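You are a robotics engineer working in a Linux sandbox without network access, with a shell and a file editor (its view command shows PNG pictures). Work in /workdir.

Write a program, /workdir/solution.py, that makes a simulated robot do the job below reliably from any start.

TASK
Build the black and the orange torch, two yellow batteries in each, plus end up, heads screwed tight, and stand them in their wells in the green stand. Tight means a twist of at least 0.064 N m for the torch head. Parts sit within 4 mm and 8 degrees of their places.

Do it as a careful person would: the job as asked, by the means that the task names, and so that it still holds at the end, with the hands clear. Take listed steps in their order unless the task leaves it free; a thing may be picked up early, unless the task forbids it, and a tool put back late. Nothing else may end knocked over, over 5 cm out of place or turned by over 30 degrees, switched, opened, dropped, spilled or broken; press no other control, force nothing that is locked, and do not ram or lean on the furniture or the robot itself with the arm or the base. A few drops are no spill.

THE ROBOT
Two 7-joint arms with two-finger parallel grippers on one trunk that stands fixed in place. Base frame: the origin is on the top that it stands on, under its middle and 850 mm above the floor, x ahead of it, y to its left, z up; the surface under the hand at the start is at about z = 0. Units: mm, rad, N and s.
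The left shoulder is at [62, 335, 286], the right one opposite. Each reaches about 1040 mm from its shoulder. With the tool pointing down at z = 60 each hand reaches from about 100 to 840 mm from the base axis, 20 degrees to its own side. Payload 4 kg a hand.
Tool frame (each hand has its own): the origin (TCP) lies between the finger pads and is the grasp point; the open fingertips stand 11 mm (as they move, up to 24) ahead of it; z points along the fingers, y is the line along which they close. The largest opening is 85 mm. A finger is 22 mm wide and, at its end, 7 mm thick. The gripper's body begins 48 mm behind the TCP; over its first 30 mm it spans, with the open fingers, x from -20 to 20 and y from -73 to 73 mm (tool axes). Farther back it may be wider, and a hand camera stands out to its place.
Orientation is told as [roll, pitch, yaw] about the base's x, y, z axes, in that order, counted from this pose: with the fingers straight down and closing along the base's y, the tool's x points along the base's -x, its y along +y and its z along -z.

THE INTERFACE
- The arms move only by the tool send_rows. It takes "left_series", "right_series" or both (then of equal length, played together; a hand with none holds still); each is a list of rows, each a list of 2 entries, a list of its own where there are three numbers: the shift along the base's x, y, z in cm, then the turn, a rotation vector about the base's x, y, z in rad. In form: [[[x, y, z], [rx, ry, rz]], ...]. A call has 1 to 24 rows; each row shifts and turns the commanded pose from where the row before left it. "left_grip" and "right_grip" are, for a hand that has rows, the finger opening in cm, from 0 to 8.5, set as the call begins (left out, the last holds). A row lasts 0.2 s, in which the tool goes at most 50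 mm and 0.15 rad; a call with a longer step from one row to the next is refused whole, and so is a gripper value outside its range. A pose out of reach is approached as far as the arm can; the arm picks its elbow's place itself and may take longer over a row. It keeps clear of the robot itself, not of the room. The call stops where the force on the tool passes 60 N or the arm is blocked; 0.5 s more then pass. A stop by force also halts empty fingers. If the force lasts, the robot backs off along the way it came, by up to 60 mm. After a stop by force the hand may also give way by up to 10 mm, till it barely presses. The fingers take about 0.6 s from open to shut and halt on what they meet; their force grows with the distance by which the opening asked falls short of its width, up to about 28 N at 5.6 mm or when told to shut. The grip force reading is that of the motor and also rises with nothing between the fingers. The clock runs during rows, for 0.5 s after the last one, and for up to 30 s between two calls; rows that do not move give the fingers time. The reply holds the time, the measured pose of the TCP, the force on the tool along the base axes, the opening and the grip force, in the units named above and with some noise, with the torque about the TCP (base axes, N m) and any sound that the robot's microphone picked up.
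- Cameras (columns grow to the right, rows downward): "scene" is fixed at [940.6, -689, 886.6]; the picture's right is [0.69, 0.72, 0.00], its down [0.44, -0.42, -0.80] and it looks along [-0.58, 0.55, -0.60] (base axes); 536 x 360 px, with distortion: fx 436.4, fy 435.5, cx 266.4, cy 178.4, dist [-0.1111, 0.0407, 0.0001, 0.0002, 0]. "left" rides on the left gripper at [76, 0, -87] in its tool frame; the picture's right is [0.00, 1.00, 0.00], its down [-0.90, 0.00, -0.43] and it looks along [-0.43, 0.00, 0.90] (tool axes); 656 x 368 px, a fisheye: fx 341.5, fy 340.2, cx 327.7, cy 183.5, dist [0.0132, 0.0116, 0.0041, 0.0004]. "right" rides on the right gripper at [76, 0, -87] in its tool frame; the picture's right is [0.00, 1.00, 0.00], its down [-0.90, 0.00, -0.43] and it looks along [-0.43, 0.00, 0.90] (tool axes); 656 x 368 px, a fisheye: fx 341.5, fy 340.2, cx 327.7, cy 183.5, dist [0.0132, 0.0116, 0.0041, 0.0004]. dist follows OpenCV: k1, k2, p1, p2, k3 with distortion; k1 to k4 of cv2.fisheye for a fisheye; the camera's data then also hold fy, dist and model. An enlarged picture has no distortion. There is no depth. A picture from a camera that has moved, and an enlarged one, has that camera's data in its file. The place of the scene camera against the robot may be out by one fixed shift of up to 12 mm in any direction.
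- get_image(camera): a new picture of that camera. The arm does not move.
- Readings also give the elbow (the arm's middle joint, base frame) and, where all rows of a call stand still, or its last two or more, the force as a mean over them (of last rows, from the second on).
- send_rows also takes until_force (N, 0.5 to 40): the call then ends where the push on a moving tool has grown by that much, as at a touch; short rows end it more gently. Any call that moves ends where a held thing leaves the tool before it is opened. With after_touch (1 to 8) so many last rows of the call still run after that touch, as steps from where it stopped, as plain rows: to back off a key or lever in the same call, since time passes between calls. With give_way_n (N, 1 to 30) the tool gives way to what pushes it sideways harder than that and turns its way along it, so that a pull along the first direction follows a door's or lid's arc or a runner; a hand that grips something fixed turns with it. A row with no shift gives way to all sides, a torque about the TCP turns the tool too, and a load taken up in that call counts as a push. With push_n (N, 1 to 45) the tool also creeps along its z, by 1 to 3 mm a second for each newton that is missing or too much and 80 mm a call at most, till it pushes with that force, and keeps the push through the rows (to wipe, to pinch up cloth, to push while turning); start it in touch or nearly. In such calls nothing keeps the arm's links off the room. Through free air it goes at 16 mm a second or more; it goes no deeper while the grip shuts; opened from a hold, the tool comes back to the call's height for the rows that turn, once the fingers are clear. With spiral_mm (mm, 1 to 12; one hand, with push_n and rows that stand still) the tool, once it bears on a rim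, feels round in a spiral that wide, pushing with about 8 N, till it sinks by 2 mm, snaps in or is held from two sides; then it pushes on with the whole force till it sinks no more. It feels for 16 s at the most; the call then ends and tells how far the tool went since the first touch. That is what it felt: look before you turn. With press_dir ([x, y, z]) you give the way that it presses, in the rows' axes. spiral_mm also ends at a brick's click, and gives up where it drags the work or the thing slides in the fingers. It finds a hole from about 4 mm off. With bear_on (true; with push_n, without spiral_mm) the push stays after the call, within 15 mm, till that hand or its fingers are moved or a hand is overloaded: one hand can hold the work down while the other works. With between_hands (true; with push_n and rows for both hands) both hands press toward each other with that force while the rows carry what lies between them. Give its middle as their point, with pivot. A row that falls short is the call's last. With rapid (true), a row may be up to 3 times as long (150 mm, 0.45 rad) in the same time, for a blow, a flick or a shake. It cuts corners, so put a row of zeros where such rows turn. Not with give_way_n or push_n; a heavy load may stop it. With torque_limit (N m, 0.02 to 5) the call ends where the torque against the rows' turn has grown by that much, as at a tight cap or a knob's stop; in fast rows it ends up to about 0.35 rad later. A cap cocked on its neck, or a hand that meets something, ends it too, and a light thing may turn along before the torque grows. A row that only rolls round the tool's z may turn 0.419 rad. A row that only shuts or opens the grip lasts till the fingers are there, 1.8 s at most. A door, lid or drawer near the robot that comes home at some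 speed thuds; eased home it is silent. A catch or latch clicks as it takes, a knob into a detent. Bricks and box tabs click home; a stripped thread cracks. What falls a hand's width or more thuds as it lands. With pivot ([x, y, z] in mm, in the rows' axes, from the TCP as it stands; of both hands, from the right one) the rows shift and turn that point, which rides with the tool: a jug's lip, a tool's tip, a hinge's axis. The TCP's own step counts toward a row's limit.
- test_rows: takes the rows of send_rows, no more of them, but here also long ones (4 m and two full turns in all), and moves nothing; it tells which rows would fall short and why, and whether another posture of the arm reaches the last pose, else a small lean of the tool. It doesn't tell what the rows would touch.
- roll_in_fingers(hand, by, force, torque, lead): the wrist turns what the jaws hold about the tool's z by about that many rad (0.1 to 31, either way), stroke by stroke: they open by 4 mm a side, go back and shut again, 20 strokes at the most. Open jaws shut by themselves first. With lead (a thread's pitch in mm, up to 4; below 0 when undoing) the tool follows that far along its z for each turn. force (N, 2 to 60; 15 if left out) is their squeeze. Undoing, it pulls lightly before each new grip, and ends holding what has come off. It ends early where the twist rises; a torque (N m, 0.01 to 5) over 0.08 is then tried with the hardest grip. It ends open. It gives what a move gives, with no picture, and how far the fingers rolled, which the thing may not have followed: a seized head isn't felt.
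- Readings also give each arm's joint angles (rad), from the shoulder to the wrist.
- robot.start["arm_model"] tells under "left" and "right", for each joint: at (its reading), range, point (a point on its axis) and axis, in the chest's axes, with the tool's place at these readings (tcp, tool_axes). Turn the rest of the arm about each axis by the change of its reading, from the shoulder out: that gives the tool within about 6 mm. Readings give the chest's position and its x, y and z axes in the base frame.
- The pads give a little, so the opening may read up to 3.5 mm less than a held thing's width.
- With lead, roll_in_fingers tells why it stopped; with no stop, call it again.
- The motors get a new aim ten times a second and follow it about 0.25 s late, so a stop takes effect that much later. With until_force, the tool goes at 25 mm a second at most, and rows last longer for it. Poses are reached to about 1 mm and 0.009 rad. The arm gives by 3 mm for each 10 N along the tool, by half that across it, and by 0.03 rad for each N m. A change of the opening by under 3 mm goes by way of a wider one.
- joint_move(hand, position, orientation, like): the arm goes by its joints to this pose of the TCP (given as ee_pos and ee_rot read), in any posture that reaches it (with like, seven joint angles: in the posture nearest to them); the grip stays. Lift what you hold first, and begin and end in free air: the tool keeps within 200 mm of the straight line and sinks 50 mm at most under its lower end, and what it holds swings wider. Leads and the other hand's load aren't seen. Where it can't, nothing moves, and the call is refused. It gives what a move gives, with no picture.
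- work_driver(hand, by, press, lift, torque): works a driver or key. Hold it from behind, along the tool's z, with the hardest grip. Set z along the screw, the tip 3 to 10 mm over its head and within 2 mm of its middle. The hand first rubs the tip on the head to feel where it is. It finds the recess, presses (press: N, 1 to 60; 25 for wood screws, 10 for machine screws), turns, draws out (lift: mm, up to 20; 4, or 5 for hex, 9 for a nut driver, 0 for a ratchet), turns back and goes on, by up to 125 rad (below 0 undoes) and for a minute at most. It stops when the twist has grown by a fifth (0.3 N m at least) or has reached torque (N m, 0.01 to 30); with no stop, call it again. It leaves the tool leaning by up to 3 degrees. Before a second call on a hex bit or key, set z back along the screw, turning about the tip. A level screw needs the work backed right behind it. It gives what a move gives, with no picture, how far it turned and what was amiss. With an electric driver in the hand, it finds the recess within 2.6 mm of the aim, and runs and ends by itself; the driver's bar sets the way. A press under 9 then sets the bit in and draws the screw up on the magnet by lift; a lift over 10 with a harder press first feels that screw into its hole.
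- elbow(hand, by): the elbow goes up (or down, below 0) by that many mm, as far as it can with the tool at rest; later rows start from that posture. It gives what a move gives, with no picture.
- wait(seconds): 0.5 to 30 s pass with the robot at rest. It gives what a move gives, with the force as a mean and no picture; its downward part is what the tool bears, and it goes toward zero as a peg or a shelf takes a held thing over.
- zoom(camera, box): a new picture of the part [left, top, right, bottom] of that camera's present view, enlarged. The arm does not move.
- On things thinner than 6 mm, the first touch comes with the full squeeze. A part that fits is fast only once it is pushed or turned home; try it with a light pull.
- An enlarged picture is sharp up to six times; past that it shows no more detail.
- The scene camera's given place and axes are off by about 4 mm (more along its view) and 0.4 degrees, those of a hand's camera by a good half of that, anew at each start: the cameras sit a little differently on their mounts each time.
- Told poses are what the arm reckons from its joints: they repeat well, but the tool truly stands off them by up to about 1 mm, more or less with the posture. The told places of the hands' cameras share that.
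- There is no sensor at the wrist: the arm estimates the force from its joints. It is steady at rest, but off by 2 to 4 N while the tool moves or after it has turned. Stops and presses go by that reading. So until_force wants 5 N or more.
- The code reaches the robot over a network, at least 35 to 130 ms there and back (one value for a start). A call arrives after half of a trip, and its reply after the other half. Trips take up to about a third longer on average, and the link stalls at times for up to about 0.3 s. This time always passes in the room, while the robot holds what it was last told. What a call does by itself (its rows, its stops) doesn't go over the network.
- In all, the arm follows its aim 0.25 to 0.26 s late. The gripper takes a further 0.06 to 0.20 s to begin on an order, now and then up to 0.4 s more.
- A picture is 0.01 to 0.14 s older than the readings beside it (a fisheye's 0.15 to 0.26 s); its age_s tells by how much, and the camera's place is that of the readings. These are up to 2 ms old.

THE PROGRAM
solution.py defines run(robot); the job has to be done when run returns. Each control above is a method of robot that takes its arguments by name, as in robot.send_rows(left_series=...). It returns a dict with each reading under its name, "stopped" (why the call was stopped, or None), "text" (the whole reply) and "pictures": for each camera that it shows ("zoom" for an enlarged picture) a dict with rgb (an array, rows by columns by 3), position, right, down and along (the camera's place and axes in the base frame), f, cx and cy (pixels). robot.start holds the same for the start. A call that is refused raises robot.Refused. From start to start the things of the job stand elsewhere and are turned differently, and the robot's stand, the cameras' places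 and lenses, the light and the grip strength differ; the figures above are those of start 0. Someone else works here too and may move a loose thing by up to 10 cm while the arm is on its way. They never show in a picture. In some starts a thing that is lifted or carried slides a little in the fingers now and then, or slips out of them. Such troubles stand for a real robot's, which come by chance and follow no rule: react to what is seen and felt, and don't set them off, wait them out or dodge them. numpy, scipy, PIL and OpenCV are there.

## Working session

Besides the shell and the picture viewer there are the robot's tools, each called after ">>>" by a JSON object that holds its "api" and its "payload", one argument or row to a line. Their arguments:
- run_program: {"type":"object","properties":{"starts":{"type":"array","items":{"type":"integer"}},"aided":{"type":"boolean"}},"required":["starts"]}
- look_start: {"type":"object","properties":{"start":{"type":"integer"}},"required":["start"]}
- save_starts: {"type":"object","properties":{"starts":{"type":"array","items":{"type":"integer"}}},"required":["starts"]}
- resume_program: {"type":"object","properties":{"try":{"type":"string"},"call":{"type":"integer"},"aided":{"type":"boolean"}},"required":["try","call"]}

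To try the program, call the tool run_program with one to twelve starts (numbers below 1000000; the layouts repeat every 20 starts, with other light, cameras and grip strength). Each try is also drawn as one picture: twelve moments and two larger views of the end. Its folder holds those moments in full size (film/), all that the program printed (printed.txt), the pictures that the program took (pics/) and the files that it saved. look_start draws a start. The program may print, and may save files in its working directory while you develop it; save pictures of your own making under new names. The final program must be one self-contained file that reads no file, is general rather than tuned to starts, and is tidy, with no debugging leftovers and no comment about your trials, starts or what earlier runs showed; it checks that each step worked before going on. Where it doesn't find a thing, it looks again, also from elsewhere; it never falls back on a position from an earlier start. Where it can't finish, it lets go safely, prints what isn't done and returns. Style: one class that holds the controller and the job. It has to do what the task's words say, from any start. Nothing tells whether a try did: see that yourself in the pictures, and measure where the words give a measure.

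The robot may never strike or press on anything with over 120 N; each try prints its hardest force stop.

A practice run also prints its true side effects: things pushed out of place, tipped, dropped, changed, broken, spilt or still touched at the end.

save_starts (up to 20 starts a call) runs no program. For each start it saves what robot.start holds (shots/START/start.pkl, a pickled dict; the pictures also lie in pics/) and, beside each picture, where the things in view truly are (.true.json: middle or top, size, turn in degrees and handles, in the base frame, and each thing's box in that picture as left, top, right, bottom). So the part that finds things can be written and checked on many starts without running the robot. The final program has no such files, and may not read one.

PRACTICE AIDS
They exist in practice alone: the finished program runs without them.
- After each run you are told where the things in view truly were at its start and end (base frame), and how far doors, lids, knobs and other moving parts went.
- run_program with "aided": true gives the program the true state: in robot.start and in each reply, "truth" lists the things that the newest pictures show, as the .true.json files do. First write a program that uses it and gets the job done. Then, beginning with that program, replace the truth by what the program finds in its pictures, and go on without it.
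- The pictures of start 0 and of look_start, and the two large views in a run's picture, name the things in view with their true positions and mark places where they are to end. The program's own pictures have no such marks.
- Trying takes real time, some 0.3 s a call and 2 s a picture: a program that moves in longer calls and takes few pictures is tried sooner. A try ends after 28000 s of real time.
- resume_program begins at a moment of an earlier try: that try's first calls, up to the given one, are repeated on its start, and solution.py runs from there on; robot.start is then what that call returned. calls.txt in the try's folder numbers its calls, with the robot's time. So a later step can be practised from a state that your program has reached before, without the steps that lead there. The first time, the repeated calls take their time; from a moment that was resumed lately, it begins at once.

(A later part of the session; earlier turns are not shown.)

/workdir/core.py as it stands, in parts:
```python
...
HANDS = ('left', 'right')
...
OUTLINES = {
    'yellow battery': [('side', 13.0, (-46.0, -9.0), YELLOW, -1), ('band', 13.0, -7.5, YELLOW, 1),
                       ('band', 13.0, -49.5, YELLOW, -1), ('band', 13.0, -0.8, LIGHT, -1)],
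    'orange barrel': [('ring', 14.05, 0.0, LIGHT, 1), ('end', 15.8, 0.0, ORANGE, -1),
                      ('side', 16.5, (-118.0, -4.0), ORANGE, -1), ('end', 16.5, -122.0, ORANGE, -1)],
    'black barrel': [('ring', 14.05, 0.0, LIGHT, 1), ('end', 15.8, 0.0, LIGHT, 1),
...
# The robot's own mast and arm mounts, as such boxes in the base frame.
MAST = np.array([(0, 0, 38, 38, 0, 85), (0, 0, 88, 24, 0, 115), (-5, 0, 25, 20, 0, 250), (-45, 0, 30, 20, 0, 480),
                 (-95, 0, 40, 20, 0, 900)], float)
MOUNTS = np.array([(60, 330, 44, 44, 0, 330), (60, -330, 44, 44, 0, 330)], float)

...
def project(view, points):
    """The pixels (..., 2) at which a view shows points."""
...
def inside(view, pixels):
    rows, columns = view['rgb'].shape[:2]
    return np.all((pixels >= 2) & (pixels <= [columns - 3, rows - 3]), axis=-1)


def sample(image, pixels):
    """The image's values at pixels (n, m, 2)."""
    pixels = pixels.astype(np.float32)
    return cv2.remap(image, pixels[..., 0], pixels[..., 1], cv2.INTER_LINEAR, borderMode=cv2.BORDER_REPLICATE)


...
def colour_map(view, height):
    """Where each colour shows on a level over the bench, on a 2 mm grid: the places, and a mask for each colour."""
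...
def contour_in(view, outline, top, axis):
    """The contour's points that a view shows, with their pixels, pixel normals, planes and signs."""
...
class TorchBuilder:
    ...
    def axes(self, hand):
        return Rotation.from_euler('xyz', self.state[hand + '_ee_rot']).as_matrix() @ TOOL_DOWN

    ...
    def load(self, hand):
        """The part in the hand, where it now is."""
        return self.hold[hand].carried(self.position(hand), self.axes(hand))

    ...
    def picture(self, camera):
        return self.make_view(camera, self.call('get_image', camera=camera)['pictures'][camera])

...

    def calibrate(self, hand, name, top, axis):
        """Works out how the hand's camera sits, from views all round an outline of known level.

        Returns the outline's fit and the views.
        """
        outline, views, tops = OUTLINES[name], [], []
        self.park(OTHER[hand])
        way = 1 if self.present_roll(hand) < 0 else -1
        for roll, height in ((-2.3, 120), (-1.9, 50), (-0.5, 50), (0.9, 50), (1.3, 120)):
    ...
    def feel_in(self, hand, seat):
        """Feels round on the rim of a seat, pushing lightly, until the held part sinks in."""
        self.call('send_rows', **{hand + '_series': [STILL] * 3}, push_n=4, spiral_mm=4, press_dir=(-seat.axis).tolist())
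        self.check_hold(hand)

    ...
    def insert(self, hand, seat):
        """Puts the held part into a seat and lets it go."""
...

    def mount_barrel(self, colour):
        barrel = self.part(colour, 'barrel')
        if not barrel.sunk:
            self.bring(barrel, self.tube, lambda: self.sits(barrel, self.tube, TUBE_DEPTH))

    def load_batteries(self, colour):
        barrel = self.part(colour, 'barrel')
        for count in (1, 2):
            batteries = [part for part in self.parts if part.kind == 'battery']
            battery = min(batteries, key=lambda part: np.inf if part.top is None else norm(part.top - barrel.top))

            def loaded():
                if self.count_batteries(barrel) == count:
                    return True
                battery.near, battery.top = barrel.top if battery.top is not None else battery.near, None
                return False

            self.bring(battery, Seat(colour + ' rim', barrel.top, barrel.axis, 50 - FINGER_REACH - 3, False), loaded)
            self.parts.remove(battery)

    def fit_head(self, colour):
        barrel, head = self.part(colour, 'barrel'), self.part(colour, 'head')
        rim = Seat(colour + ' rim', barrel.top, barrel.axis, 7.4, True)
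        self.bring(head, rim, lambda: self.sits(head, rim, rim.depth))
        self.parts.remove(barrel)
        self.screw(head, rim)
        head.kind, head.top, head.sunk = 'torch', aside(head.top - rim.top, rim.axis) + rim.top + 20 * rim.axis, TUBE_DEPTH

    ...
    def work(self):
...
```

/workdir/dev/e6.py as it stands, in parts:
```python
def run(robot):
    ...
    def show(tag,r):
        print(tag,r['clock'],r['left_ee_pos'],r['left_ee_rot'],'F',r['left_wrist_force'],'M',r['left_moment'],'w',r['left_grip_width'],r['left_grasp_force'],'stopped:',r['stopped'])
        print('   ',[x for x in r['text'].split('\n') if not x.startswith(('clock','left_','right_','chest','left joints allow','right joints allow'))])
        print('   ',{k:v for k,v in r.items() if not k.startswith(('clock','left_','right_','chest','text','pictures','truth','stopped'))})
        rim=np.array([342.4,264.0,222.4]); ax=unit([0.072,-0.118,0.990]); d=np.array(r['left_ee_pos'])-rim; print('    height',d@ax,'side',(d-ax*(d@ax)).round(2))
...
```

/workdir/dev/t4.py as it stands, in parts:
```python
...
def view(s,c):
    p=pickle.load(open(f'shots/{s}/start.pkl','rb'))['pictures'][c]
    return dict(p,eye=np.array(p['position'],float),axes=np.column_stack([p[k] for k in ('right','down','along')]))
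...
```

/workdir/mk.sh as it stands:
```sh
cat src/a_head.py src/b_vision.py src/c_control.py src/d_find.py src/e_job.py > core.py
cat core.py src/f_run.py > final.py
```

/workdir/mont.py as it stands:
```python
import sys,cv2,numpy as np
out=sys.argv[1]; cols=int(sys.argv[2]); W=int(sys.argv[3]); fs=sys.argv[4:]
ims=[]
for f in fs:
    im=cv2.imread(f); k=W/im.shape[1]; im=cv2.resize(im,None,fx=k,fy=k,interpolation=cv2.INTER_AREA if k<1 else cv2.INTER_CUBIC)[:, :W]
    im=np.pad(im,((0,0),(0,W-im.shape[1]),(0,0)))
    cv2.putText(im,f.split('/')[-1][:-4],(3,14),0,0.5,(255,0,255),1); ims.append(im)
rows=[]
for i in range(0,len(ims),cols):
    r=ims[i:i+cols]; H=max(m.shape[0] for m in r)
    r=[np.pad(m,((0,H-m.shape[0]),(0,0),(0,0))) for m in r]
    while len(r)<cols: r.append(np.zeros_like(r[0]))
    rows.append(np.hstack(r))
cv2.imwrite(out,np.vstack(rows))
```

View /workdir/v/m.png

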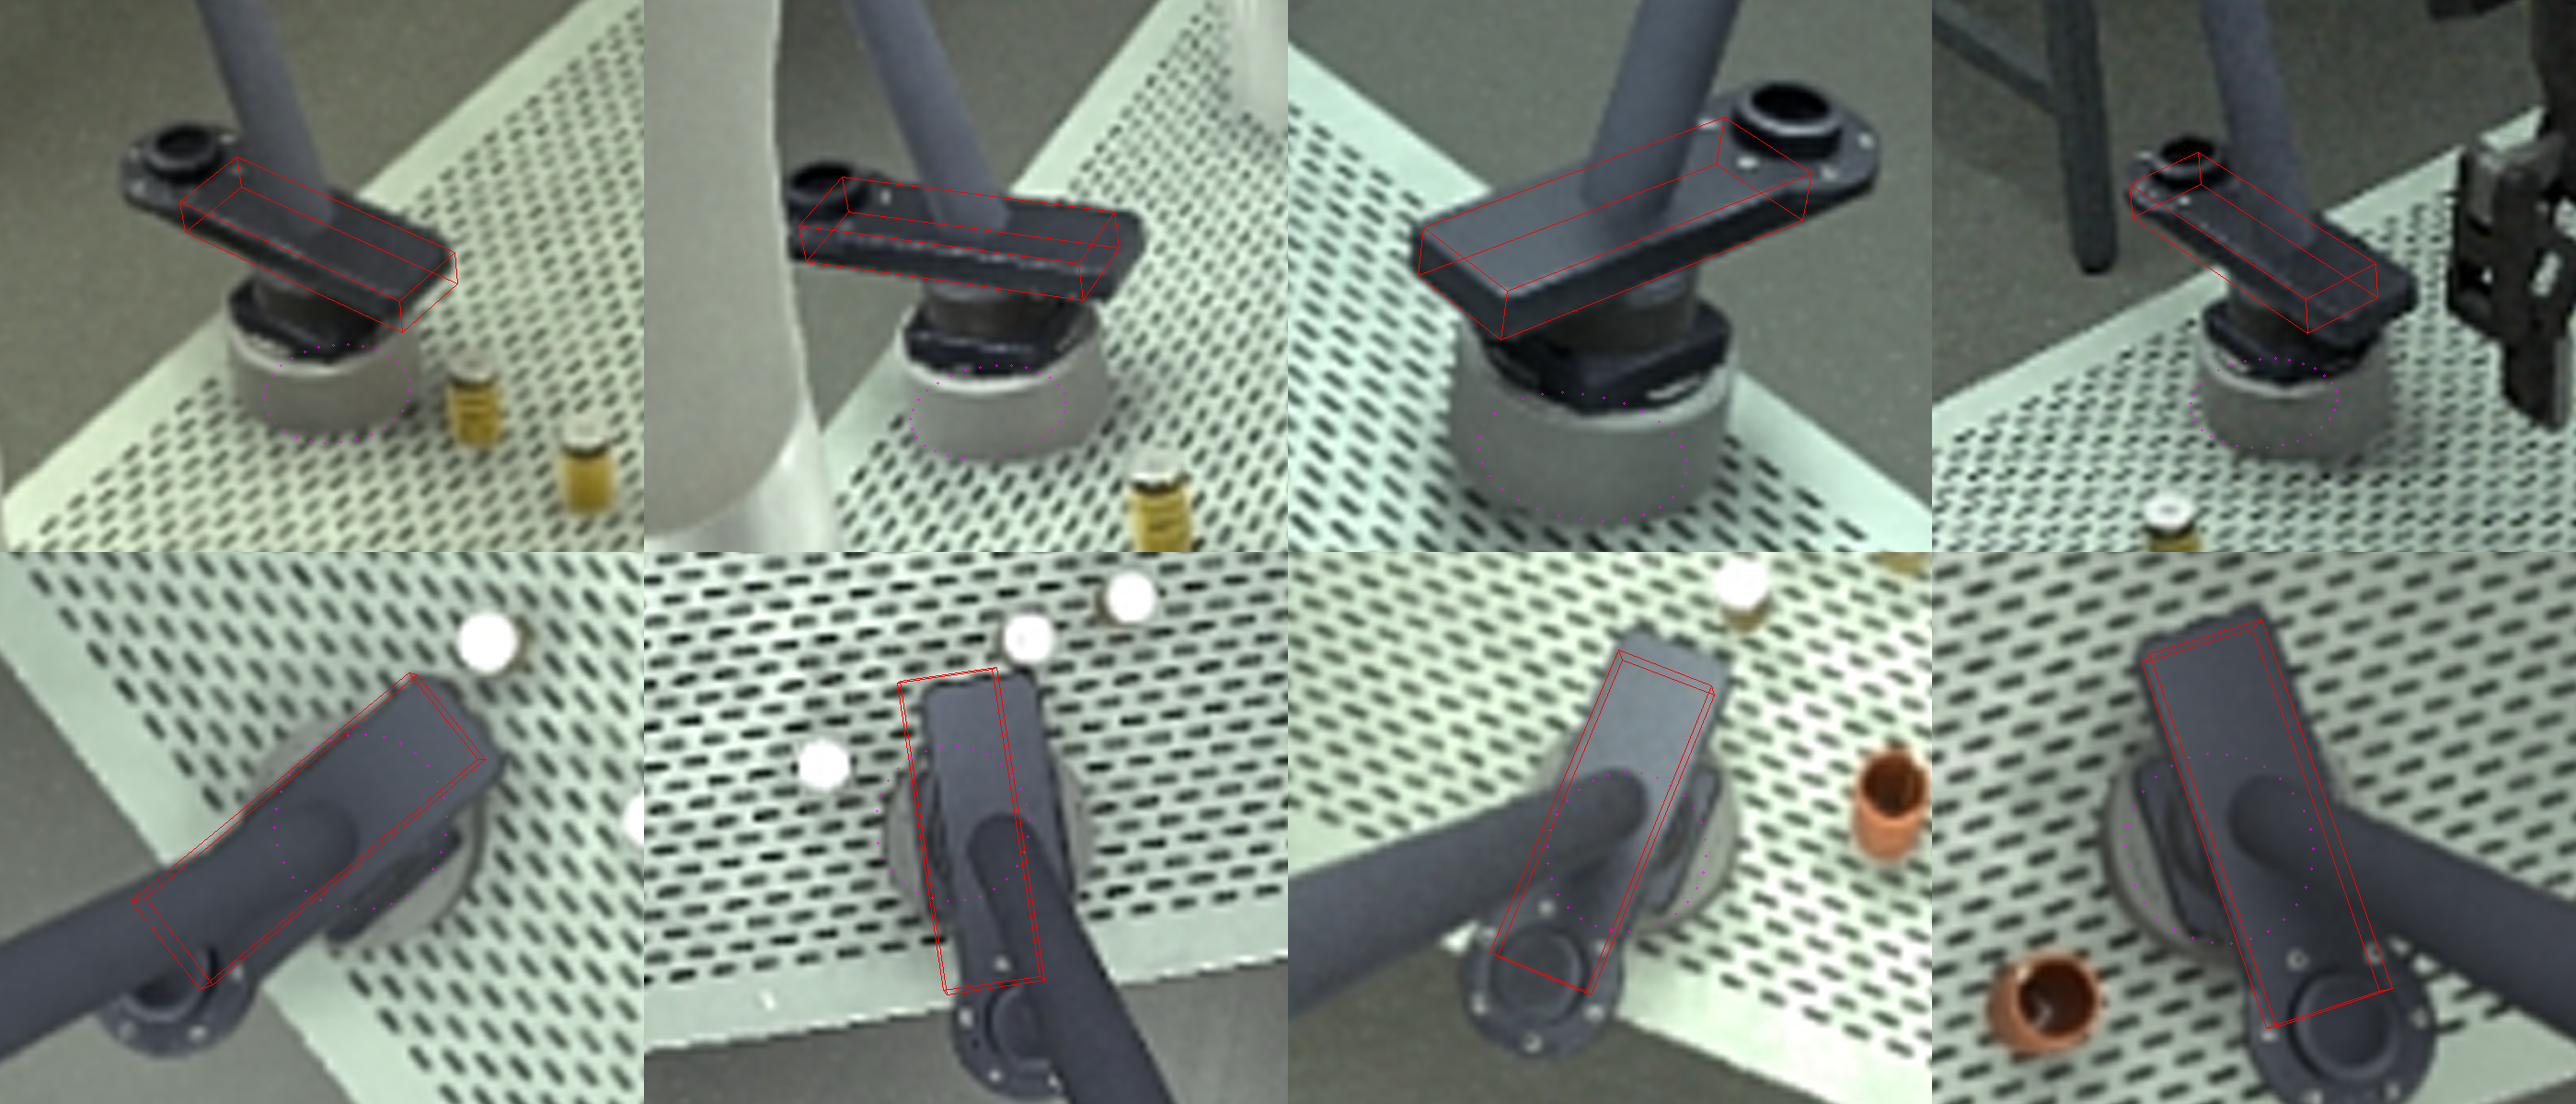

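```bash
cd /workdir && python3 - <<'E'
import re
s=open('src/a_head.py').read()
old=s[s.index("MAST = np.array"):s.index("MOUNTS =")]
new='''MAST = np.array([(0, 0, 50, 30, 0, 42), (0, 0, 30, 50, 0, 42), (0, 0, 40, 40, 0, 60), (-16, 0, 90, 26, 0, 115),
                 (-5, 0, 25, 20, 0, 250), (-45, 0, 30, 20, 0, 480), (-95, 0, 40, 20, 0, 900)], float)
'''
open('src/a_head.py','w').write(s.replace(old,new))
E
sh mk.sh; python3 dev/mock.py 15 18 10 9
cat > dev/t5.py <<'E'
import sys,pickle,json; sys.path.insert(0,'.')
from core import *
out=[]
for s in map(int,sys.argv[1:]):
    st=pickle.load(open(f'shots/{s}/start.pkl','rb')); row=[]
    for c in ('left','right','scene'):
        p=st['pictures'][c]; v=dict(p,eye=np.array(p['position'],float),axes=np.column_stack([p[k] for k in ('right','down','along')]))
        places,m=colour_map(v,25.)
        px=project(v,places); im=sample(v['rgb'],px); im[~inside(v,px)]=0
        im2=(im*.5).astype(np.uint8)
        for k,col in (('yellow',(255,255,0)),('orange',(255,100,0)),('green',(0,255,0)),('black',(0,0,255))): im2[m[k]]=col
        row.append(np.vstack([im[::-1,::-1][:, 100:-100],im2[::-1,::-1][:,100:-100]]))
    out.append(np.hstack(row))
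cv2.imwrite('v/m.png',np.vstack(out)[...,::-1])
E
python3 dev/t5.py 1 15
```

```text
Both torches are built and stand in their wells.
15 (50, 0) sim 391 calls 165 cpu 3 10 ybat:l-0 ybat:l-0 bhea:r-165 bhea:l0 btor:l-0 obar:l-0 ybat:l-0 ybat:l15 ohea:l-0 otor:l-15
Both torches are built and stand in their wells.
18 (50, -50) sim 399 calls 166 cpu 3 10 ybat:l-0 ybat:l-0 bhea:l-165 bhea:r0 btor:r15 obar:r-15 ybat:r15 ybat:l-0 ohea:l-0 otor:l30
Both torches are built and stand in their wells.
10 (50, 50) sim 403 calls 166 cpu 3 10 ybat:l15 ybat:r15 bhea:r-165 bhea:l-0 btor:l-0 obar:l-0 ybat:l15 ybat:l-0 ohea:l-0 otor:l15
Both torches are built and stand in their wells.
9 (0, 100) sim 401 calls 165 cpu 3 10 ybat:l15 ybat:l15 bhea:r-165 bhea:l0 btor:l-0 obar:l-0 ybat:l30 ybat:l-0 ohea:l15 otor:l-0
```

View /workdir/v/m.png

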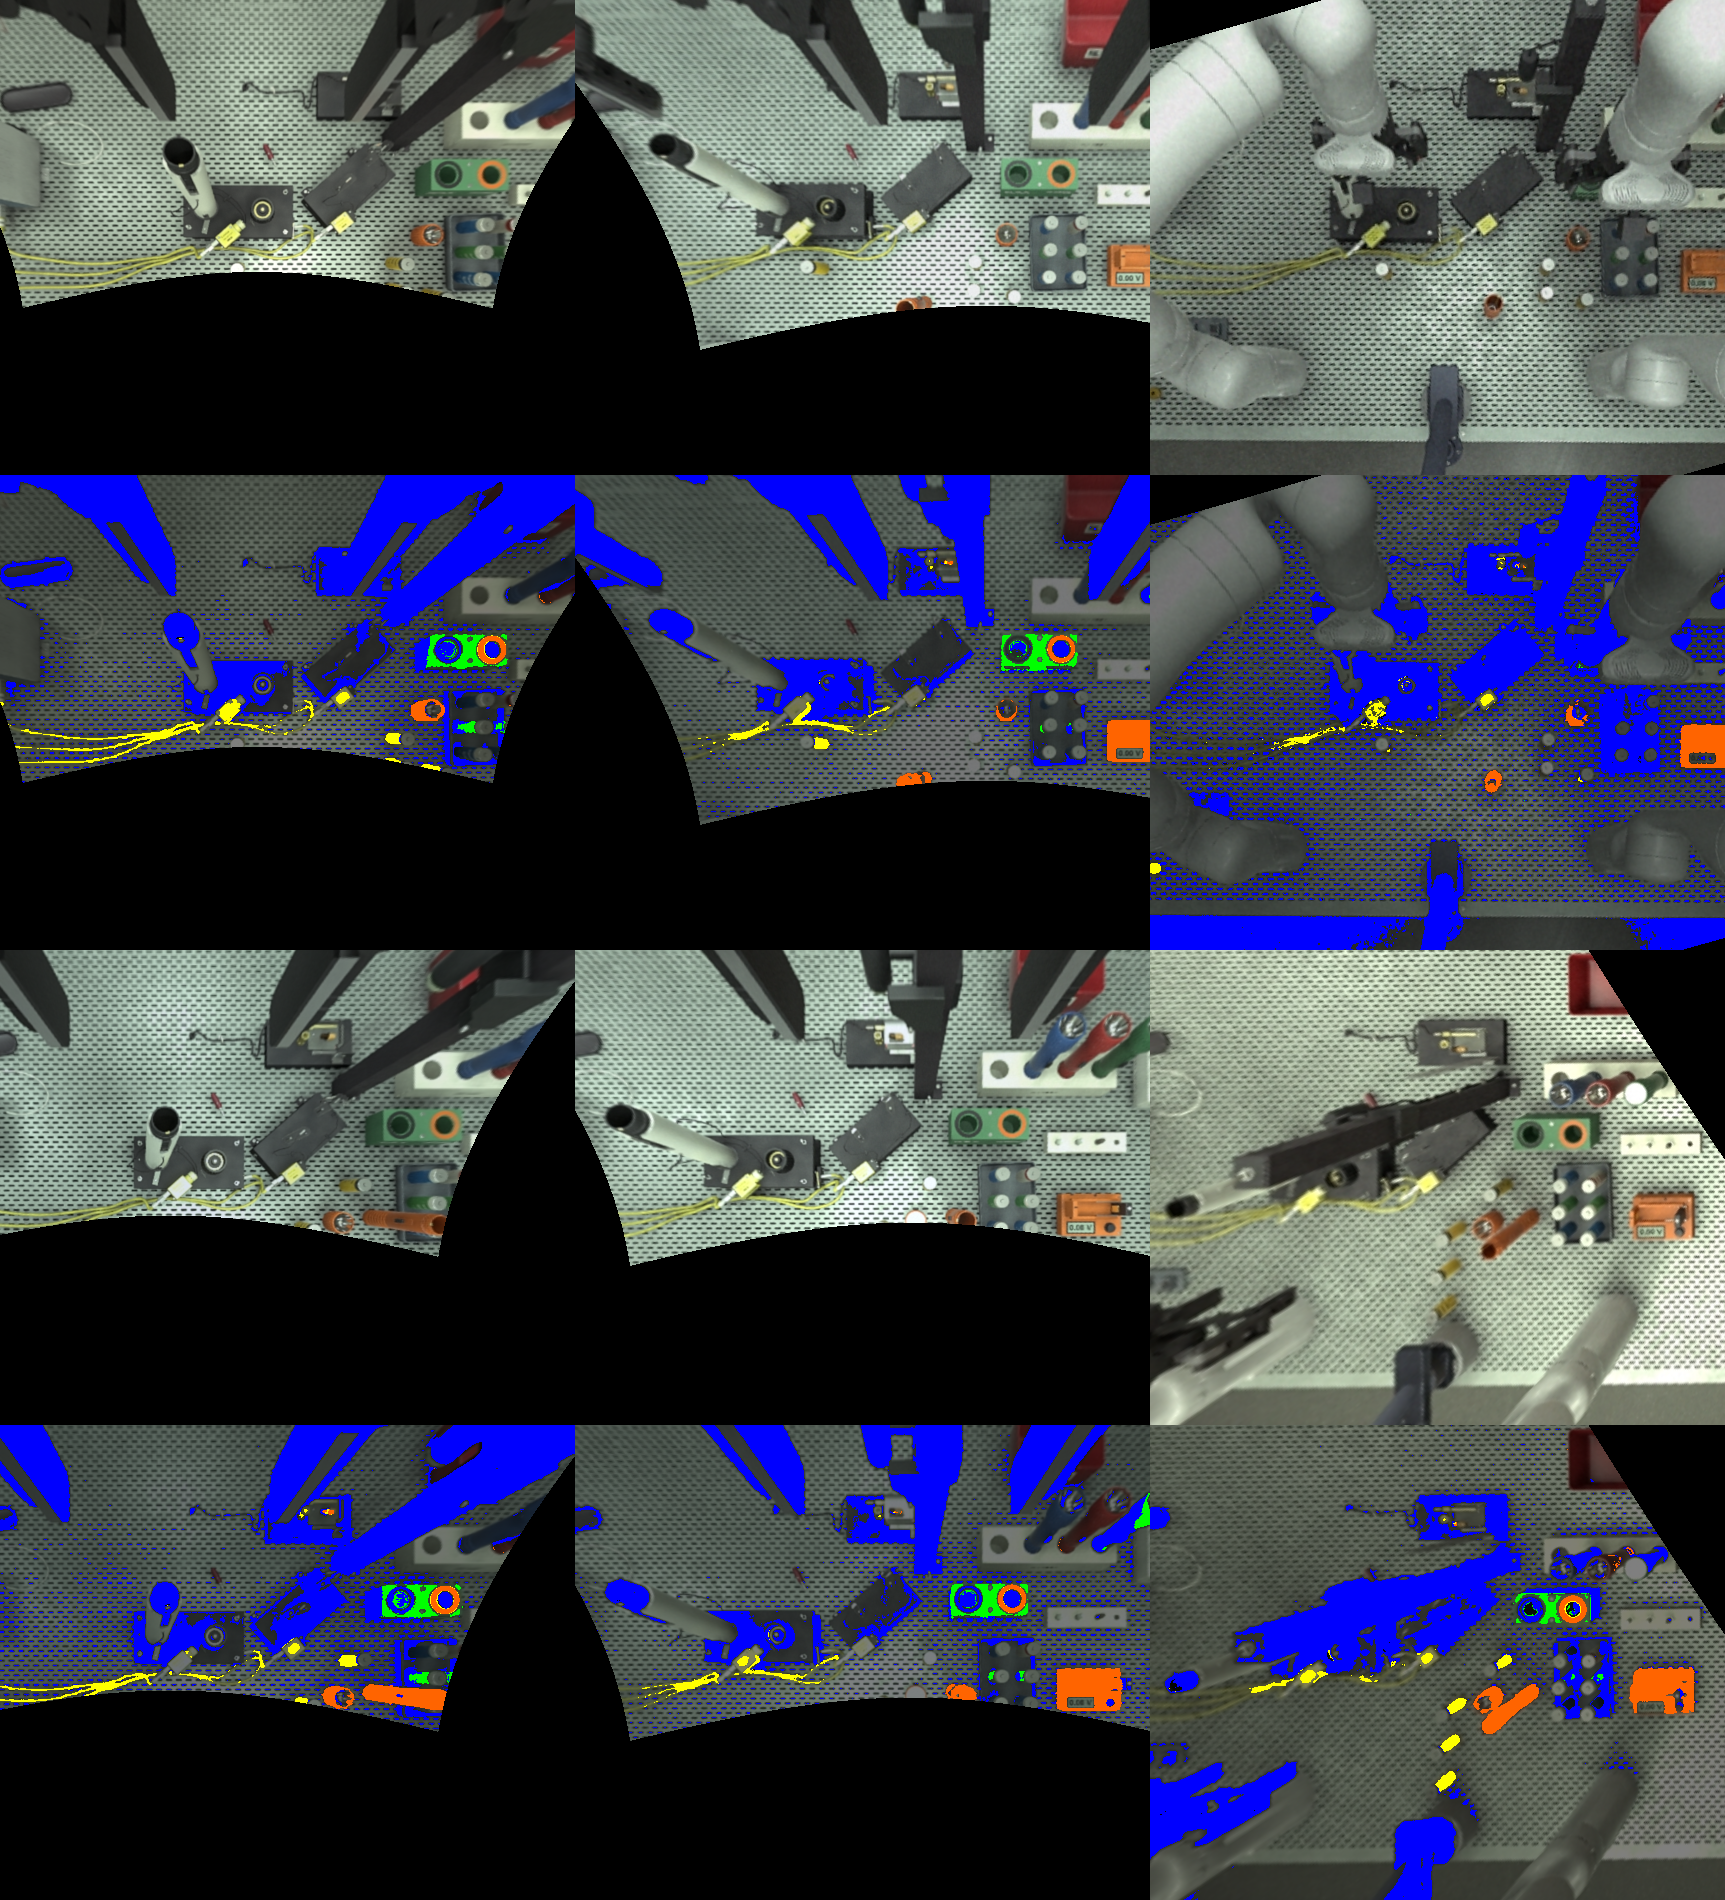

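```bash
cd /workdir && cat > dev/dbg2.py <<'E'


# ---- development only ----
import pickle, time as _time, traceback, os
np.set_printoptions(precision=2, suppress=True, linewidth=200)
B = None
def log(*a):
    print(f'#{B.n} t{B.state.get("clock", 0):.0f}', *a, flush=True)
def draw(view, outline, top, axis, im=None, col=(255, 0, 255)):
    im = view['rgb'].copy() if im is None else im
    for p in contour_in(view, outline, top, axis)[1]:
        cv2.circle(im, (int(p[0] * 16), int(p[1] * 16)), 16, col, -1, cv2.LINE_AA, 4)
    return im
_fit = fit
def fit(views, outline, top, axis, *a, **k):
    f = _fit(views, outline, top, axis, *a, **k)
    name = next(n for n, o in OUTLINES.items() if o is outline)
    if not B.quiet or f.share > .45:
        log(f'      fit {name} top {f.top} axis {f.axis.round(3)} share {f.share:.2f} n {f.count}')
        B.k += 1
        im = draw(views[0], outline, f.top, f.axis)
        cv2.putText(im, f'{B.n} {name} {f.share:.2f}', (5, 25), 0, .8, (255, 0, 0), 2)
        cv2.imwrite(f'f{B.n:03d}_{B.k:03d}.jpg', im[..., ::-1])
    return f
class Dev(TorchBuilder):
    n = 0; k = 0; quiet = False; verbose = True; nest_level = 0
    def call(self, control, **a):
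        self.n += 1
        try:
            r = super().call(control, **a)
        except Trouble as t:
            log('REFUSED', control, t); raise
        l = self.state
        if 'truth' in r and control in ('zoom', 'get_image'):
            self.truths[self.n] = r['truth']
        if control not in ('zoom', 'get_image'):
            for h in [h for h in HANDS if h + '_series' in a or a.get('hand') == h] or HANDS:
                log(f"        {control[:4]} {h[0]} n{len(a.get(h+'_series',[]))} p{l[h+'_ee_pos']} F{l[h+'_wrist_force']} w{l[h+'_grip_width']} g{l[h+'_grasp_force']}",
                    {k: v for k, v in a.items() if 'series' not in k and k not in ('hand', 'press_dir')} or '', ('STOP ' + l['stopped']) if l['stopped'] else '')
            ex = [x for x in r['text'].split('\n') if not x.startswith(('clock', 'left_', 'right_', 'chest', 'left joints allow', 'right joints allow', 'stopped'))]
            if ex: log('        >>', ex)
        return r
    def make_view(self, camera, picture):
        v = super().make_view(camera, picture)
        self.views[self.n] = {k: x for k, x in v.items() if k not in ('planes', 'rgb')}
        if self.n: cv2.imwrite(f'v{self.n:03d}.png', v['rgb'][..., ::-1])
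        return v
    def recognise(self, *a):
        self.quiet = True
        try: return super().recognise(*a)
        finally: self.quiet = False
    def snap(self, tag):
        d = {k: v for k, v in self.__dict__.items() if k not in ('robot', 'views', 'truths')}
        d['state'] = {k: v for k, v in d['state'].items() if k != 'pictures'}
        d['camera'] = {c: {k: x for k, x in v.items() if k != 'planes'} for c, v in d['camera'].items()}
        pickle.dump(d, open(f's{self.n:03d}_{tag}.pkl', 'wb'))
def _short(x):
    if isinstance(x, Part): return f'<{x} {x.top} {x.axis}>'
    if isinstance(x, Seat): return f'<seat {x.outline} {x.top}>'
    if isinstance(x, Grasp): return f'<grasp {x.hand} {x.position} z{x.axes[:,2]} x{x.axes[:,0]} o{x.opening} {x.direct}>'
    if isinstance(x, Fit): return f'<fit {x.top} {x.axis.round(3)} {x.share:.2f} m{x.mount.round(4)}>'
    if isinstance(x, (list, tuple)): return '[' + ' '.join(map(_short, x[:8])) + ']'
    if isinstance(x, dict) or callable(x): return '.'
    if isinstance(x, np.ndarray): return str(x) if x.size < 4 else '..'
    return f'{x:.2f}' if isinstance(x, float) else str(x)
def _wrap(name, snap=False):
    inner = getattr(Dev, name)
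    def f(self, *a, **k):
        if snap: self.snap(name)
        log(' ' * self.nest_level + name, *map(_short, a)); self.nest_level += 1
        try:
            r = inner(self, *a, **k)
            if r is not None: log(' ' * self.nest_level + '=', _short(r))
            if name == 'gauge': log(' ' * self.nest_level + 'hold', _short(self.hold[a[0]]), self.hold[a[0]].key)
            if name == 'examine': log(' ' * self.nest_level + 'key', a[1].key)
            if name == 'calibrate': log('camera', self.camera[a[0]]['eye'])
            return r
        finally: self.nest_level -= 1
    setattr(Dev, name, f)
for _n in ('mount_barrel', 'load_batteries', 'fit_head', 'stand', 'bring'): _wrap(_n, True)
for _n in ('spot_wells calibrate search recognise examine sits count_batteries gauge plan_grasp take pick hand_over lower '
           'feel_in insert set_down screw withdraw').split(): _wrap(_n)
def begin(robot, snap=None):
    global B
    Dev.views = {}; Dev.truths = {}
    if snap:
        B = Dev.__new__(Dev); B.__dict__.update(pickle.load(open(snap, 'rb'))); B.robot = robot; B.nest_level = 0
        B.state = {**B.state, **robot.start}
    else:
        B = Dev(robot)
    return B
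def finish():
    pickle.dump((B.views, B.truths), open('views.pkl', 'wb'))
    log('END cpu', round(_time.process_time()))
E
cat > dev/r0.py <<'E'
def run(robot):
    b = begin(robot)
    print('can read', os.path.exists('/workdir/core.py'), os.getcwd())
    try:
        b.work()
    except Exception:
        traceback.print_exc(); print(traceback.format_exc())
    finish()
E
cat > mkdev.sh <<'E'
sh mk.sh; cat core.py dev/dbg2.py dev/${1:-r0}.py > solution.py; python3 -c "import solution"
E
sh mkdev.sh
```

```text
(no output)
```

>>> {"api": "run_program", "payload": {
  "starts": [21],
  "aided": true
}}

```text
start 21: the program ran to its end; ended at 49 s after 52 calls; force stops 0; side effects: none; picture: runs/012_start21/film.png
truly, at the start (base frame, mm): torch barrel middle [388.0, 170.0, 162.0], turned -81.0 degrees; long life battery middle [272.0, -200.0, 25.0], turned 123.0 degrees; long life battery middle [205.0, -276.0, 25.0], turned 170.0 degrees; torch barrel middle [188.0, -91.0, 61.0], turned 55.0 degrees; long life battery middle [261.0, 125.0, 25.0], turned -134.0 degrees; long life battery middle [217.0, -198.0, 25.0], turned -85.0 degrees; torch head middle [373.0, 77.0, 51.0], turned -90.0 degrees; torch head middle [330.0, -262.0, 15.0], turned -65.0 degrees; inspection lamp switch middle [525.0, -198.0, 441.0], turned to -18.0 degrees (shut -18.0, open 18.0); black torch switch middle [370.0, 165.0, 181.0], slid to -0.0 (shut 0.0, open 7.0); optical fibre middle [359.0, 209.0, 106.0]; optical fibre middle [422.0, 174.0, 97.0]; sprung fixture plate middle [374.0, 145.0, 57.0], slid to -0.0 (shut 0.0, open 4.0); limit switch roller lever middle [343.0, 15.0, 26.0], turned to -0.0 degrees (shut 0.0, open 9.0); orange torch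 switch middle [203.0, -102.0, 79.0], slid to 0.0 (shut 0.0, open 7.0); banana plug middle [498.0, 59.0, 6.0], turned -62.0 degrees
truly, at the end (base frame, mm): torch barrel middle [388.0, 170.0, 162.0], turned -81.0 degrees; long life battery middle [272.0, -200.0, 25.0], turned 123.0 degrees; long life battery middle [205.0, -276.0, 25.0], turned 170.0 degrees; torch barrel middle [188.0, -91.0, 61.0], turned 55.0 degrees; long life battery middle [261.0, 125.0, 25.0], turned -134.0 degrees; long life battery middle [217.0, -198.0, 25.0], turned -85.0 degrees; torch head middle [373.0, 77.0, 51.0], turned -90.0 degrees; torch head middle [330.0, -262.0, 15.0], turned -65.0 degrees; black torch switch middle [370.0, 165.0, 181.0], slid to -0.0 (shut 0.0, open 7.0); optical fibre middle [422.0, 174.0, 97.0]; optical fibre middle [359.0, 209.0, 106.0]; tester contact slider middle [280.0, -577.0, 40.0], slid to 30.0 (shut 0.0, open 30.0); battery test button middle [242.0, -570.0, 26.0], slid to -0.0 (shut 0.0, open 3.0); sprung fixture plate middle [374.0, 145.0, 57.0], slid to -0.0 (shut 0.0, open 4.0); battery tester middle [267.0, -535.0, 24.0], turned -90.0 degrees; blackened torch bulb middle [415.0, -550.0, 19.0], turned -90.0 degrees
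truly, parts that move: inspection lamp switch turns from -18 (shut) to 18 (open) degrees: -18 at the start, -18 to -18 on the way, -18 at the end; black torch switch slides from 0 (shut) to 7 (open) mm: -0 at the start, -0 to -0 on the way, -0 at the end; sprung fixture plate slides from 0 (shut) to 4 (open) mm: -0 at the start, -0 to -0 on the way, -0 at the end; limit switch roller lever turns from 0 (shut) to 9 (open) degrees: -0 at the start, -0 to -0 on the way, -0 at the end; orange torch switch slides from 0 (shut) to 7 (open) mm: 0 at the start, 0 to 0 on the way, 0 at the end; tester contact slider slides from 0 (shut) to 30 (open) mm: 30 at the start, 30 to 30 on the way, 30 at the end; battery test button slides from 0 (shut) to 3 (open) mm: -0 at the start, -0 to -0 on the way, -0 at the end
   -0.    0.  ]> [. . . . .]]
#41 t32 camera [ 77.39   0.22 -88.77]
#41 t32 calibrate left black rim [393.11 166.52 222.26] [ 0.07 -0.12  0.99]
#42 t35         send r n8 p[280.1, -579.8, 300.2] F[0.8, 1.6, -1.7] w85.3 g0.1  
#43 t39         send l n15 p[401.1, 153.3, 341.5] F[0.1, 0.6, -1.5] w85.3 g0.1  
#44 t39       fit black rim top [389.88 160.62 221.74] axis [ 0.07 -0.12  0.99] share 0.92 n 104
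#45 t41         send l n4 p[393.6, 153.8, 271.0] F[0.2, 0.9, -1.4] w85.3 g0.1  
#46 t41       fit black rim top [391.13 160.12 221.56] axis [ 0.07 -0.12  0.99] share 0.94 n 104
#47 t44         send l n12 p[394.5, 153.4, 270.2] F[-0.6, 0.2, -3.2] w85.3 g0.1  
#48 t44       fit black rim top [394.58 160.9  221.35] axis [ 0.07 -0.12  0.99] share 0.97 n 104
#49 t48         send l n12 p[398.4, 154.5, 271.4] F[0.4, 0.6, -3.5] w85.3 g0.0  
#50 t48       fit black rim top [394.56 164.97 221.84] axis [ 0.07 -0.12  0.99] share 0.95 n 104
#51 t49         send l n5 p[402.2, 150.8, 341.4] F[0.1, 1.1, -3.3] w85.3 g0.1  
#52 t49       fit black rim top [394.03 165.47 221.95] axis [ 0.07 -0.12  0.99] share 0.85 n 104
#52 t49       fit black rim top [392.46 162.67 221.73] axis [ 0.07 -0.12  0.99] share 0.92 n 520
#52 t49  = [<fit [392.46 162.67 221.73] [ 0.07 -0.12  0.99] 0.92 m[ 1.03  0.13 -0.61  0.   -0.    0.  ]> [. . . . .]]
#52 t49 camera [ 74.65   0.56 -85.43]
Traceback (most recent call last):
  File "solution.py", line 1641, in run
    b.work()
    ~~~~~~^^
  File "solution.py", line 1537, in work
    steps[0][1](*steps[0][2])
    ~~~~~~~~~~~^^^^^^^^^^^^^^
  File "solution.py", line 1611, in f
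    if snap: self.snap(name)
             ~~~~~~~~~^^^^^^
  File "solution.py", line 1598, in snap
    pickle.dump(d, open(f's{self.n:03d}_{tag}.pkl', 'wb'))
    ~~~~~~~~~~~^^^^^^^^^^^^^^^^^^^^^^^^^^^^^^^^^^^^^^^^^^^
_pickle.PicklingError: Can't pickle <class '<run_path>.Part'>: import of module '<run_path>' failed
Traceback (most recent call last):
  File "solution.py", line 1641, in run
    b.work()
    ~~~~~~^^
  File "solution.py", line 1537, in work
    steps[0][1](*steps[0][2])
    ~~~~~~~~~~~^^^^^^^^^^^^^^
  File "solution.py", line 1611, in f
    if snap: self.snap(name)
             ~~~~~~~~~^^^^^^
  File "solution.py", line 1598, in snap
    pickle.dump(d, open(f's{self.n:03d}_{tag}.pkl', 'wb'))
    ~~~~~~~~~~~^^^^^^^^^^^^^^^^^^^^^^^^^^^^^^^^^^^^^^^^^^^
_pickle.PicklingError: Can't pickle <class '<run_path>.Part'>: import of module '<run_path>' failed

#52 t49 END cpu 6
```

```bash
cd /workdir; head -c 7000 runs/012_start21/printed.txt; ls runs/012_start21 | head -80 | tr '\n' ' '
```

```text
can read True /workdir/runs/012_start21
#1 t1         send l n3 p[288.9, 100.0, 372.9] F[0.5, 1.5, -1.0] w85.3 g0.0  
#2 t2         send r n2 p[289.5, -171.3, 418.1] F[-0.3, 1.3, 0.7] w85.3 g0.1  
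#2 t2 spot_wells right
#4 t2       fit orange well top [ 446.44 -364.79   39.91] axis [ 0. -0.  1.] share 0.57 n 223
#4 t2       fit black well top [ 445.9  -281.2    39.94] axis [ 0. -0.  1.] share 0.42 n 223
#4 t2 spot_wells left
#6 t2       fit orange well top [ 439.87 -365.47   39.92] axis [ 0. -0.  1.] share 0.52 n 223
#6 t2       fit black well top [ 440.58 -282.26   39.98] axis [ 0. -0.  1.] share 0.36 n 223
#6 t2 spot_wells scene
#8 t2       fit orange well top [ 432.66 -233.93   40.  ] axis [-0. -0.  1.] share 0.14 n 223
#8 t2       fit black well top [ 424.44 -318.89   40.  ] axis [ 0. -0.  1.] share 0.24 n 223
#9 t5         send l n3 p[219.7, 99.6, 373.4] F[-0.2, 0.9, -1.5] w85.3 g0.0  
#10 t6         send r n3 p[219.3, -171.6, 417.9] F[-1.3, 0.2, -0.2] w85.3 g0.0  
#10 t6 spot_wells right
#12 t6       fit orange well top [ 445.37 -365.84   39.96] axis [0. 0. 1.] share 0.61 n 174
#12 t6       fit black well top [ 444.73 -281.7    39.93] axis [ 0. -0.  1.] share 0.42 n 223
#12 t6 spot_wells left
#14 t6       fit orange well top [ 439.29 -365.4    39.92] axis [ 0. -0.  1.] share 0.55 n 223
#14 t6       fit black well top [ 440.24 -282.28   39.96] axis [ 0. -0.  1.] share 0.37 n 223
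#14 t6 spot_wells scene
#16 t6       fit orange well top [-146.51 -740.2    40.  ] axis [0. 0. 1.] share 0.05 n 223
#16 t6       fit black well top [-222.8  -712.87   40.  ] axis [-0.  0.  1.] share 0.16 n 223
#17 t8         send l n3 p[149.3, 99.7, 373.3] F[0.7, 0.8, -1.2] w85.3 g0.1  
#18 t10         send r n3 p[150.9, -172.0, 418.4] F[-1.0, 1.5, 0.8] w85.3 g0.1  
#18 t10 spot_wells right
#20 t10       fit orange well top [ 447.04 -365.84   39.99] axis [0. 0. 1.] share 0.82 n 136
#20 t10       fit black well top [ 446.39 -281.49   39.94] axis [ 0. -0.  1.] share 0.42 n 223
#20 t10 spot_wells left
#22 t10       fit orange well top [ 439.52 -364.43   39.93] axis [ 0. -0.  1.] share 0.61 n 223
#22 t10       fit black well top [ 440.58 -282.06   39.95] axis [ 0. -0.  1.] share 0.51 n 223
#22 t10  = [[ 439.52 -364.43   39.93] [ 440.58 -282.06   39.95]]
#22 t10 search [<yellow battery None [0. 0. 1.]> <yellow battery None [0. 0. 1.]> <yellow battery None [0. 0. 1.]> <yellow battery None [0. 0. 1.]> <orange barrel None [0. 0. 1.]> <orange head None [0. 0. 1.]>]
#23 t10  recognise left [ 210. -138.   25.] [<orange barrel None [0. 0. 1.]> <orange head None [0. 0. 1.]>] 16
#24 t10       fit orange barrel top [184.27 -90.87 121.93] axis [-0.  0.  1.] share 0.72 n 209
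#24 t10       fit orange head top [ 213.73 -141.27   30.  ] axis [-0. -0.  1.] share 0.66 n 151
#24 t10   = True
#24 t10  recognise left [ 310. -240.   25.] [<orange head None [0. 0. 1.]>] 16
#25 t10       fit orange head top [ 324.9  -260.27   30.03] axis [ 0. -0.  1.] share 0.59 n 150
#25 t10       fit orange head top [ 325.6  -260.97    0.02] axis [-0. -0. -1.] share 0.58 n 191
#25 t10       fit orange head top [ 329.82 -268.02   21.02] axis [ 0.55 -0.84 -0.  ] share 0.56 n 191
#25 t10   = True
#25 t10  recognise left [ 196. -264.   25.] [<yellow battery None [0. 0. 1.]> <yellow battery None [0. 0. 1.]> <yellow battery None [0. 0. 1.]> <yellow battery None [0. 0. 1.]>] 16
#26 t10       fit yellow battery top [ 200.35 -272.78   49.98] axis [-0.  0.  1.] share 0.63 n 127
#26 t10       fit yellow battery top [ 198.47 -266.57   -0.02] axis [ 0. -0. -1.] share 0.46 n 127
#26 t10   = True
#26 t10  recognise left [ 260. -188.   25.] [<yellow battery None [0. 0. 1.]> <yellow battery None [0. 0. 1.]> <yellow battery None [0. 0. 1.]>] 16
#27 t10       fit yellow battery top [ 267.13 -197.67   49.98] axis [-0.  0.  1.] share 0.63 n 127
#27 t10   = True
#27 t10  recognise left [ 206. -186.   25.] [<yellow battery None [0. 0. 1.]> <yellow battery None [0. 0. 1.]>] 16
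#28 t10       fit yellow battery top [ 212.71 -195.49   49.99] axis [-0.  0.  1.] share 0.72 n 127
#28 t10   = True
#28 t10  recognise left [262. 298.  25.] [<yellow battery None [0. 0. 1.]>] 16
#29 t10   = False
#29 t10  recognise left [244. 122.  25.] [<yellow battery None [0. 0. 1.]>] 16
#30 t10       fit yellow battery top [257.18 124.33  49.99] axis [-0. -0.  1.] share 0.64 n 127
#30 t10       fit yellow battery top [255.35 124.08  -0.01] axis [ 0. -0. -1.] share 0.50 n 124
#30 t10   = True
#30 t10 calibrate right orange well [ 439.52 -364.43   39.93] [0. 0. 1.]
#31 t18         send l n18 p[279.8, 579.3, 300.6] F[0.1, -0.1, -2.7] w85.3 g0.0  
#32 t21         send r n12 p[439.4, -364.4, 159.8] F[-0.6, 3.1, 0.4] w85.3 g0.0  
#33 t21       fit orange well top [ 446.11 -367.27   39.74] axis [ 0. -0.  1.] share 0.54 n 223
#34 t23         send r n4 p[445.3, -367.4, 89.5] F[0.0, 1.9, 0.5] w85.3 g0.0  
#35 t23       fit orange well top [ 445.53 -367.45   39.49] axis [ 0. -0.  1.] share 0.53 n 223
#36 t27         send r n15 p[445.7, -367.0, 90.0] F[1.8, 3.6, -1.8] w85.3 g0.0  
#37 t27       fit orange well top [ 444.25 -367.53   39.22] axis [-0. -0.  1.] share 0.52 n 223
#38 t30         send r n13 p[443.7, -368.3, 88.9] F[2.0, 0.5, 0.6] w85.3 g0.0  
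#39 t30       fit orange well top [ 443.75 -366.28   38.95] axis [-0.  0.  1.] share 0.54 n 223
#40 t32         send r n4 p[444.2, -365.5, 159.0] F[1.2, 2.2, -1.0] w85.3 g0.1  
#41 t32       fit orange well top [ 444.8  -365.31   38.77] axis [-0.  0.  1.] share 0.53 n 223
#41 t32       fit orange well top [ 444.95 -366.72   38.76] axis [0. 0. 1.] share 0.85 n 1115
#41 t32  = [<fit [ 444.95 -366.72   38.76] [0. 0. 1.] 0.85 m[ 0.72  0.47 -1.67  0.   -0.    0.  ]> [. . . . .]]
#41 t32 camera [ 77.39   0.22 -88.77]
#41 t32 calibrate left black rim [393.11 166.52 222.26] [ 0.07 -0.12  0.99]
#42 t35         send r n8 p[280.1, -579.8, 300.2] F[0.8, 1.6, -1.7] w85.3 g0.1  
#43 t39         send l n15 p[401.1, 153.3, 341.5] F[0.1, 0.6, -1.5] w85.3 g0.1  
#44 t39       fit black rim top [389.88 160.62 221.74] axis [ 0.07 -0.12  0.99] share 0.92 n 104
#45 t41         send l n4 p[393.6, 153.8, 271.0] F[0.2, 0.9, -1.4] w85.3 g0.1  
#46 t41       fit black rim top [391.13 160.12 221.56] axis [ 0.07 -0.12  0.99] share 0.94 n 104
#47 t44         send l n12 p[394.5, 153.4, 270.2] F[-0.6, 0.2, -3.2] w85.3 g0.1  
#48 t44       fit black rim top [394.58 160.9  221.35] axis [ 0.07 -0.12  0.99] share 0.97 n 104
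#49 t48         send l n12 p[398.4, 154.5, 271.4] F[0.4, 0.6, -3.5] w85.3 g0.0  
#50 t48       fit black rim top [394.56 164.97 221.84] axis [ 0.07 -0.12  0.99] share 0.95 n 104
#51 t49         send l n5 p[402.2, 150.8, 341.4] F[0.1, 1.1, -3.3] w85.3 g0.1  
#52 t49       fit black rim top [394.03 165.47 221.95] axis [ 0.07 -0.12  0.99] share 0.85 n 104
#52 t49       fit black rim top [392.46 162.67 221.73] axis [ 0.07 -0.12  0.99] share 0.92 n 520
#52 t49  = [<fit [392.46 162.67 221.73] [ 0.07 -0.12  0.99] 0.92 m[ 1.03  0.13 -0.61  0.   -0.    0.  ]> [. . calls.txt f004_001.jpg f004_002.jpg f006_003.jpg f006_004.jpg f008_005.jpg f008_006.jpg f012_007.jpg f012_008.jpg f014_009.jpg f014_010.jpg f016_011.jpg f016_012.jpg f020_013.jpg f020_014.jpg f022_015.jpg f022_016.jpg f024_017.jpg f024_018.jpg f025_019.jpg f025_020.jpg f025_021.jpg f026_022.jpg f026_023.jpg f027_024.jpg f028_025.jpg f030_026.jpg f030_027.jpg f033_028.jpg f035_029.jpg f037_030.jpg f039_031.jpg f041_032.jpg f041_033.jpg f044_034.jpg f046_035.jpg f048_036.jpg f050_037.jpg f052_038.jpg f052_039.jpg film film.png pics printed.txt s052_mount_barrel.pkl solution.py v003.png v004.png v005.png v006.png v007.png v008.png v011.png v012.png v013.png v014.png v015.png v016.png v019.png v020.png v021.png v022.png v023.png v024.png v025.png v026.png v027.png v028.png v029.png v030.png v033.png v035.png v037.png v039.png v041.png v044.png v046.png v048.png v050.png v052.png 
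```

```bash
cd /workdir/runs/012_start21 && python3 ../../mont.py ../../v/m.png 4 500 f004_001.jpg f004_002.jpg f035_029.jpg f041_033.jpg f024_017.jpg f024_018.jpg f025_019.jpg f025_020.jpg f026_022.jpg f030_026.jpg f046_035.jpg f052_039.jpg
```

```text
(no output)
```

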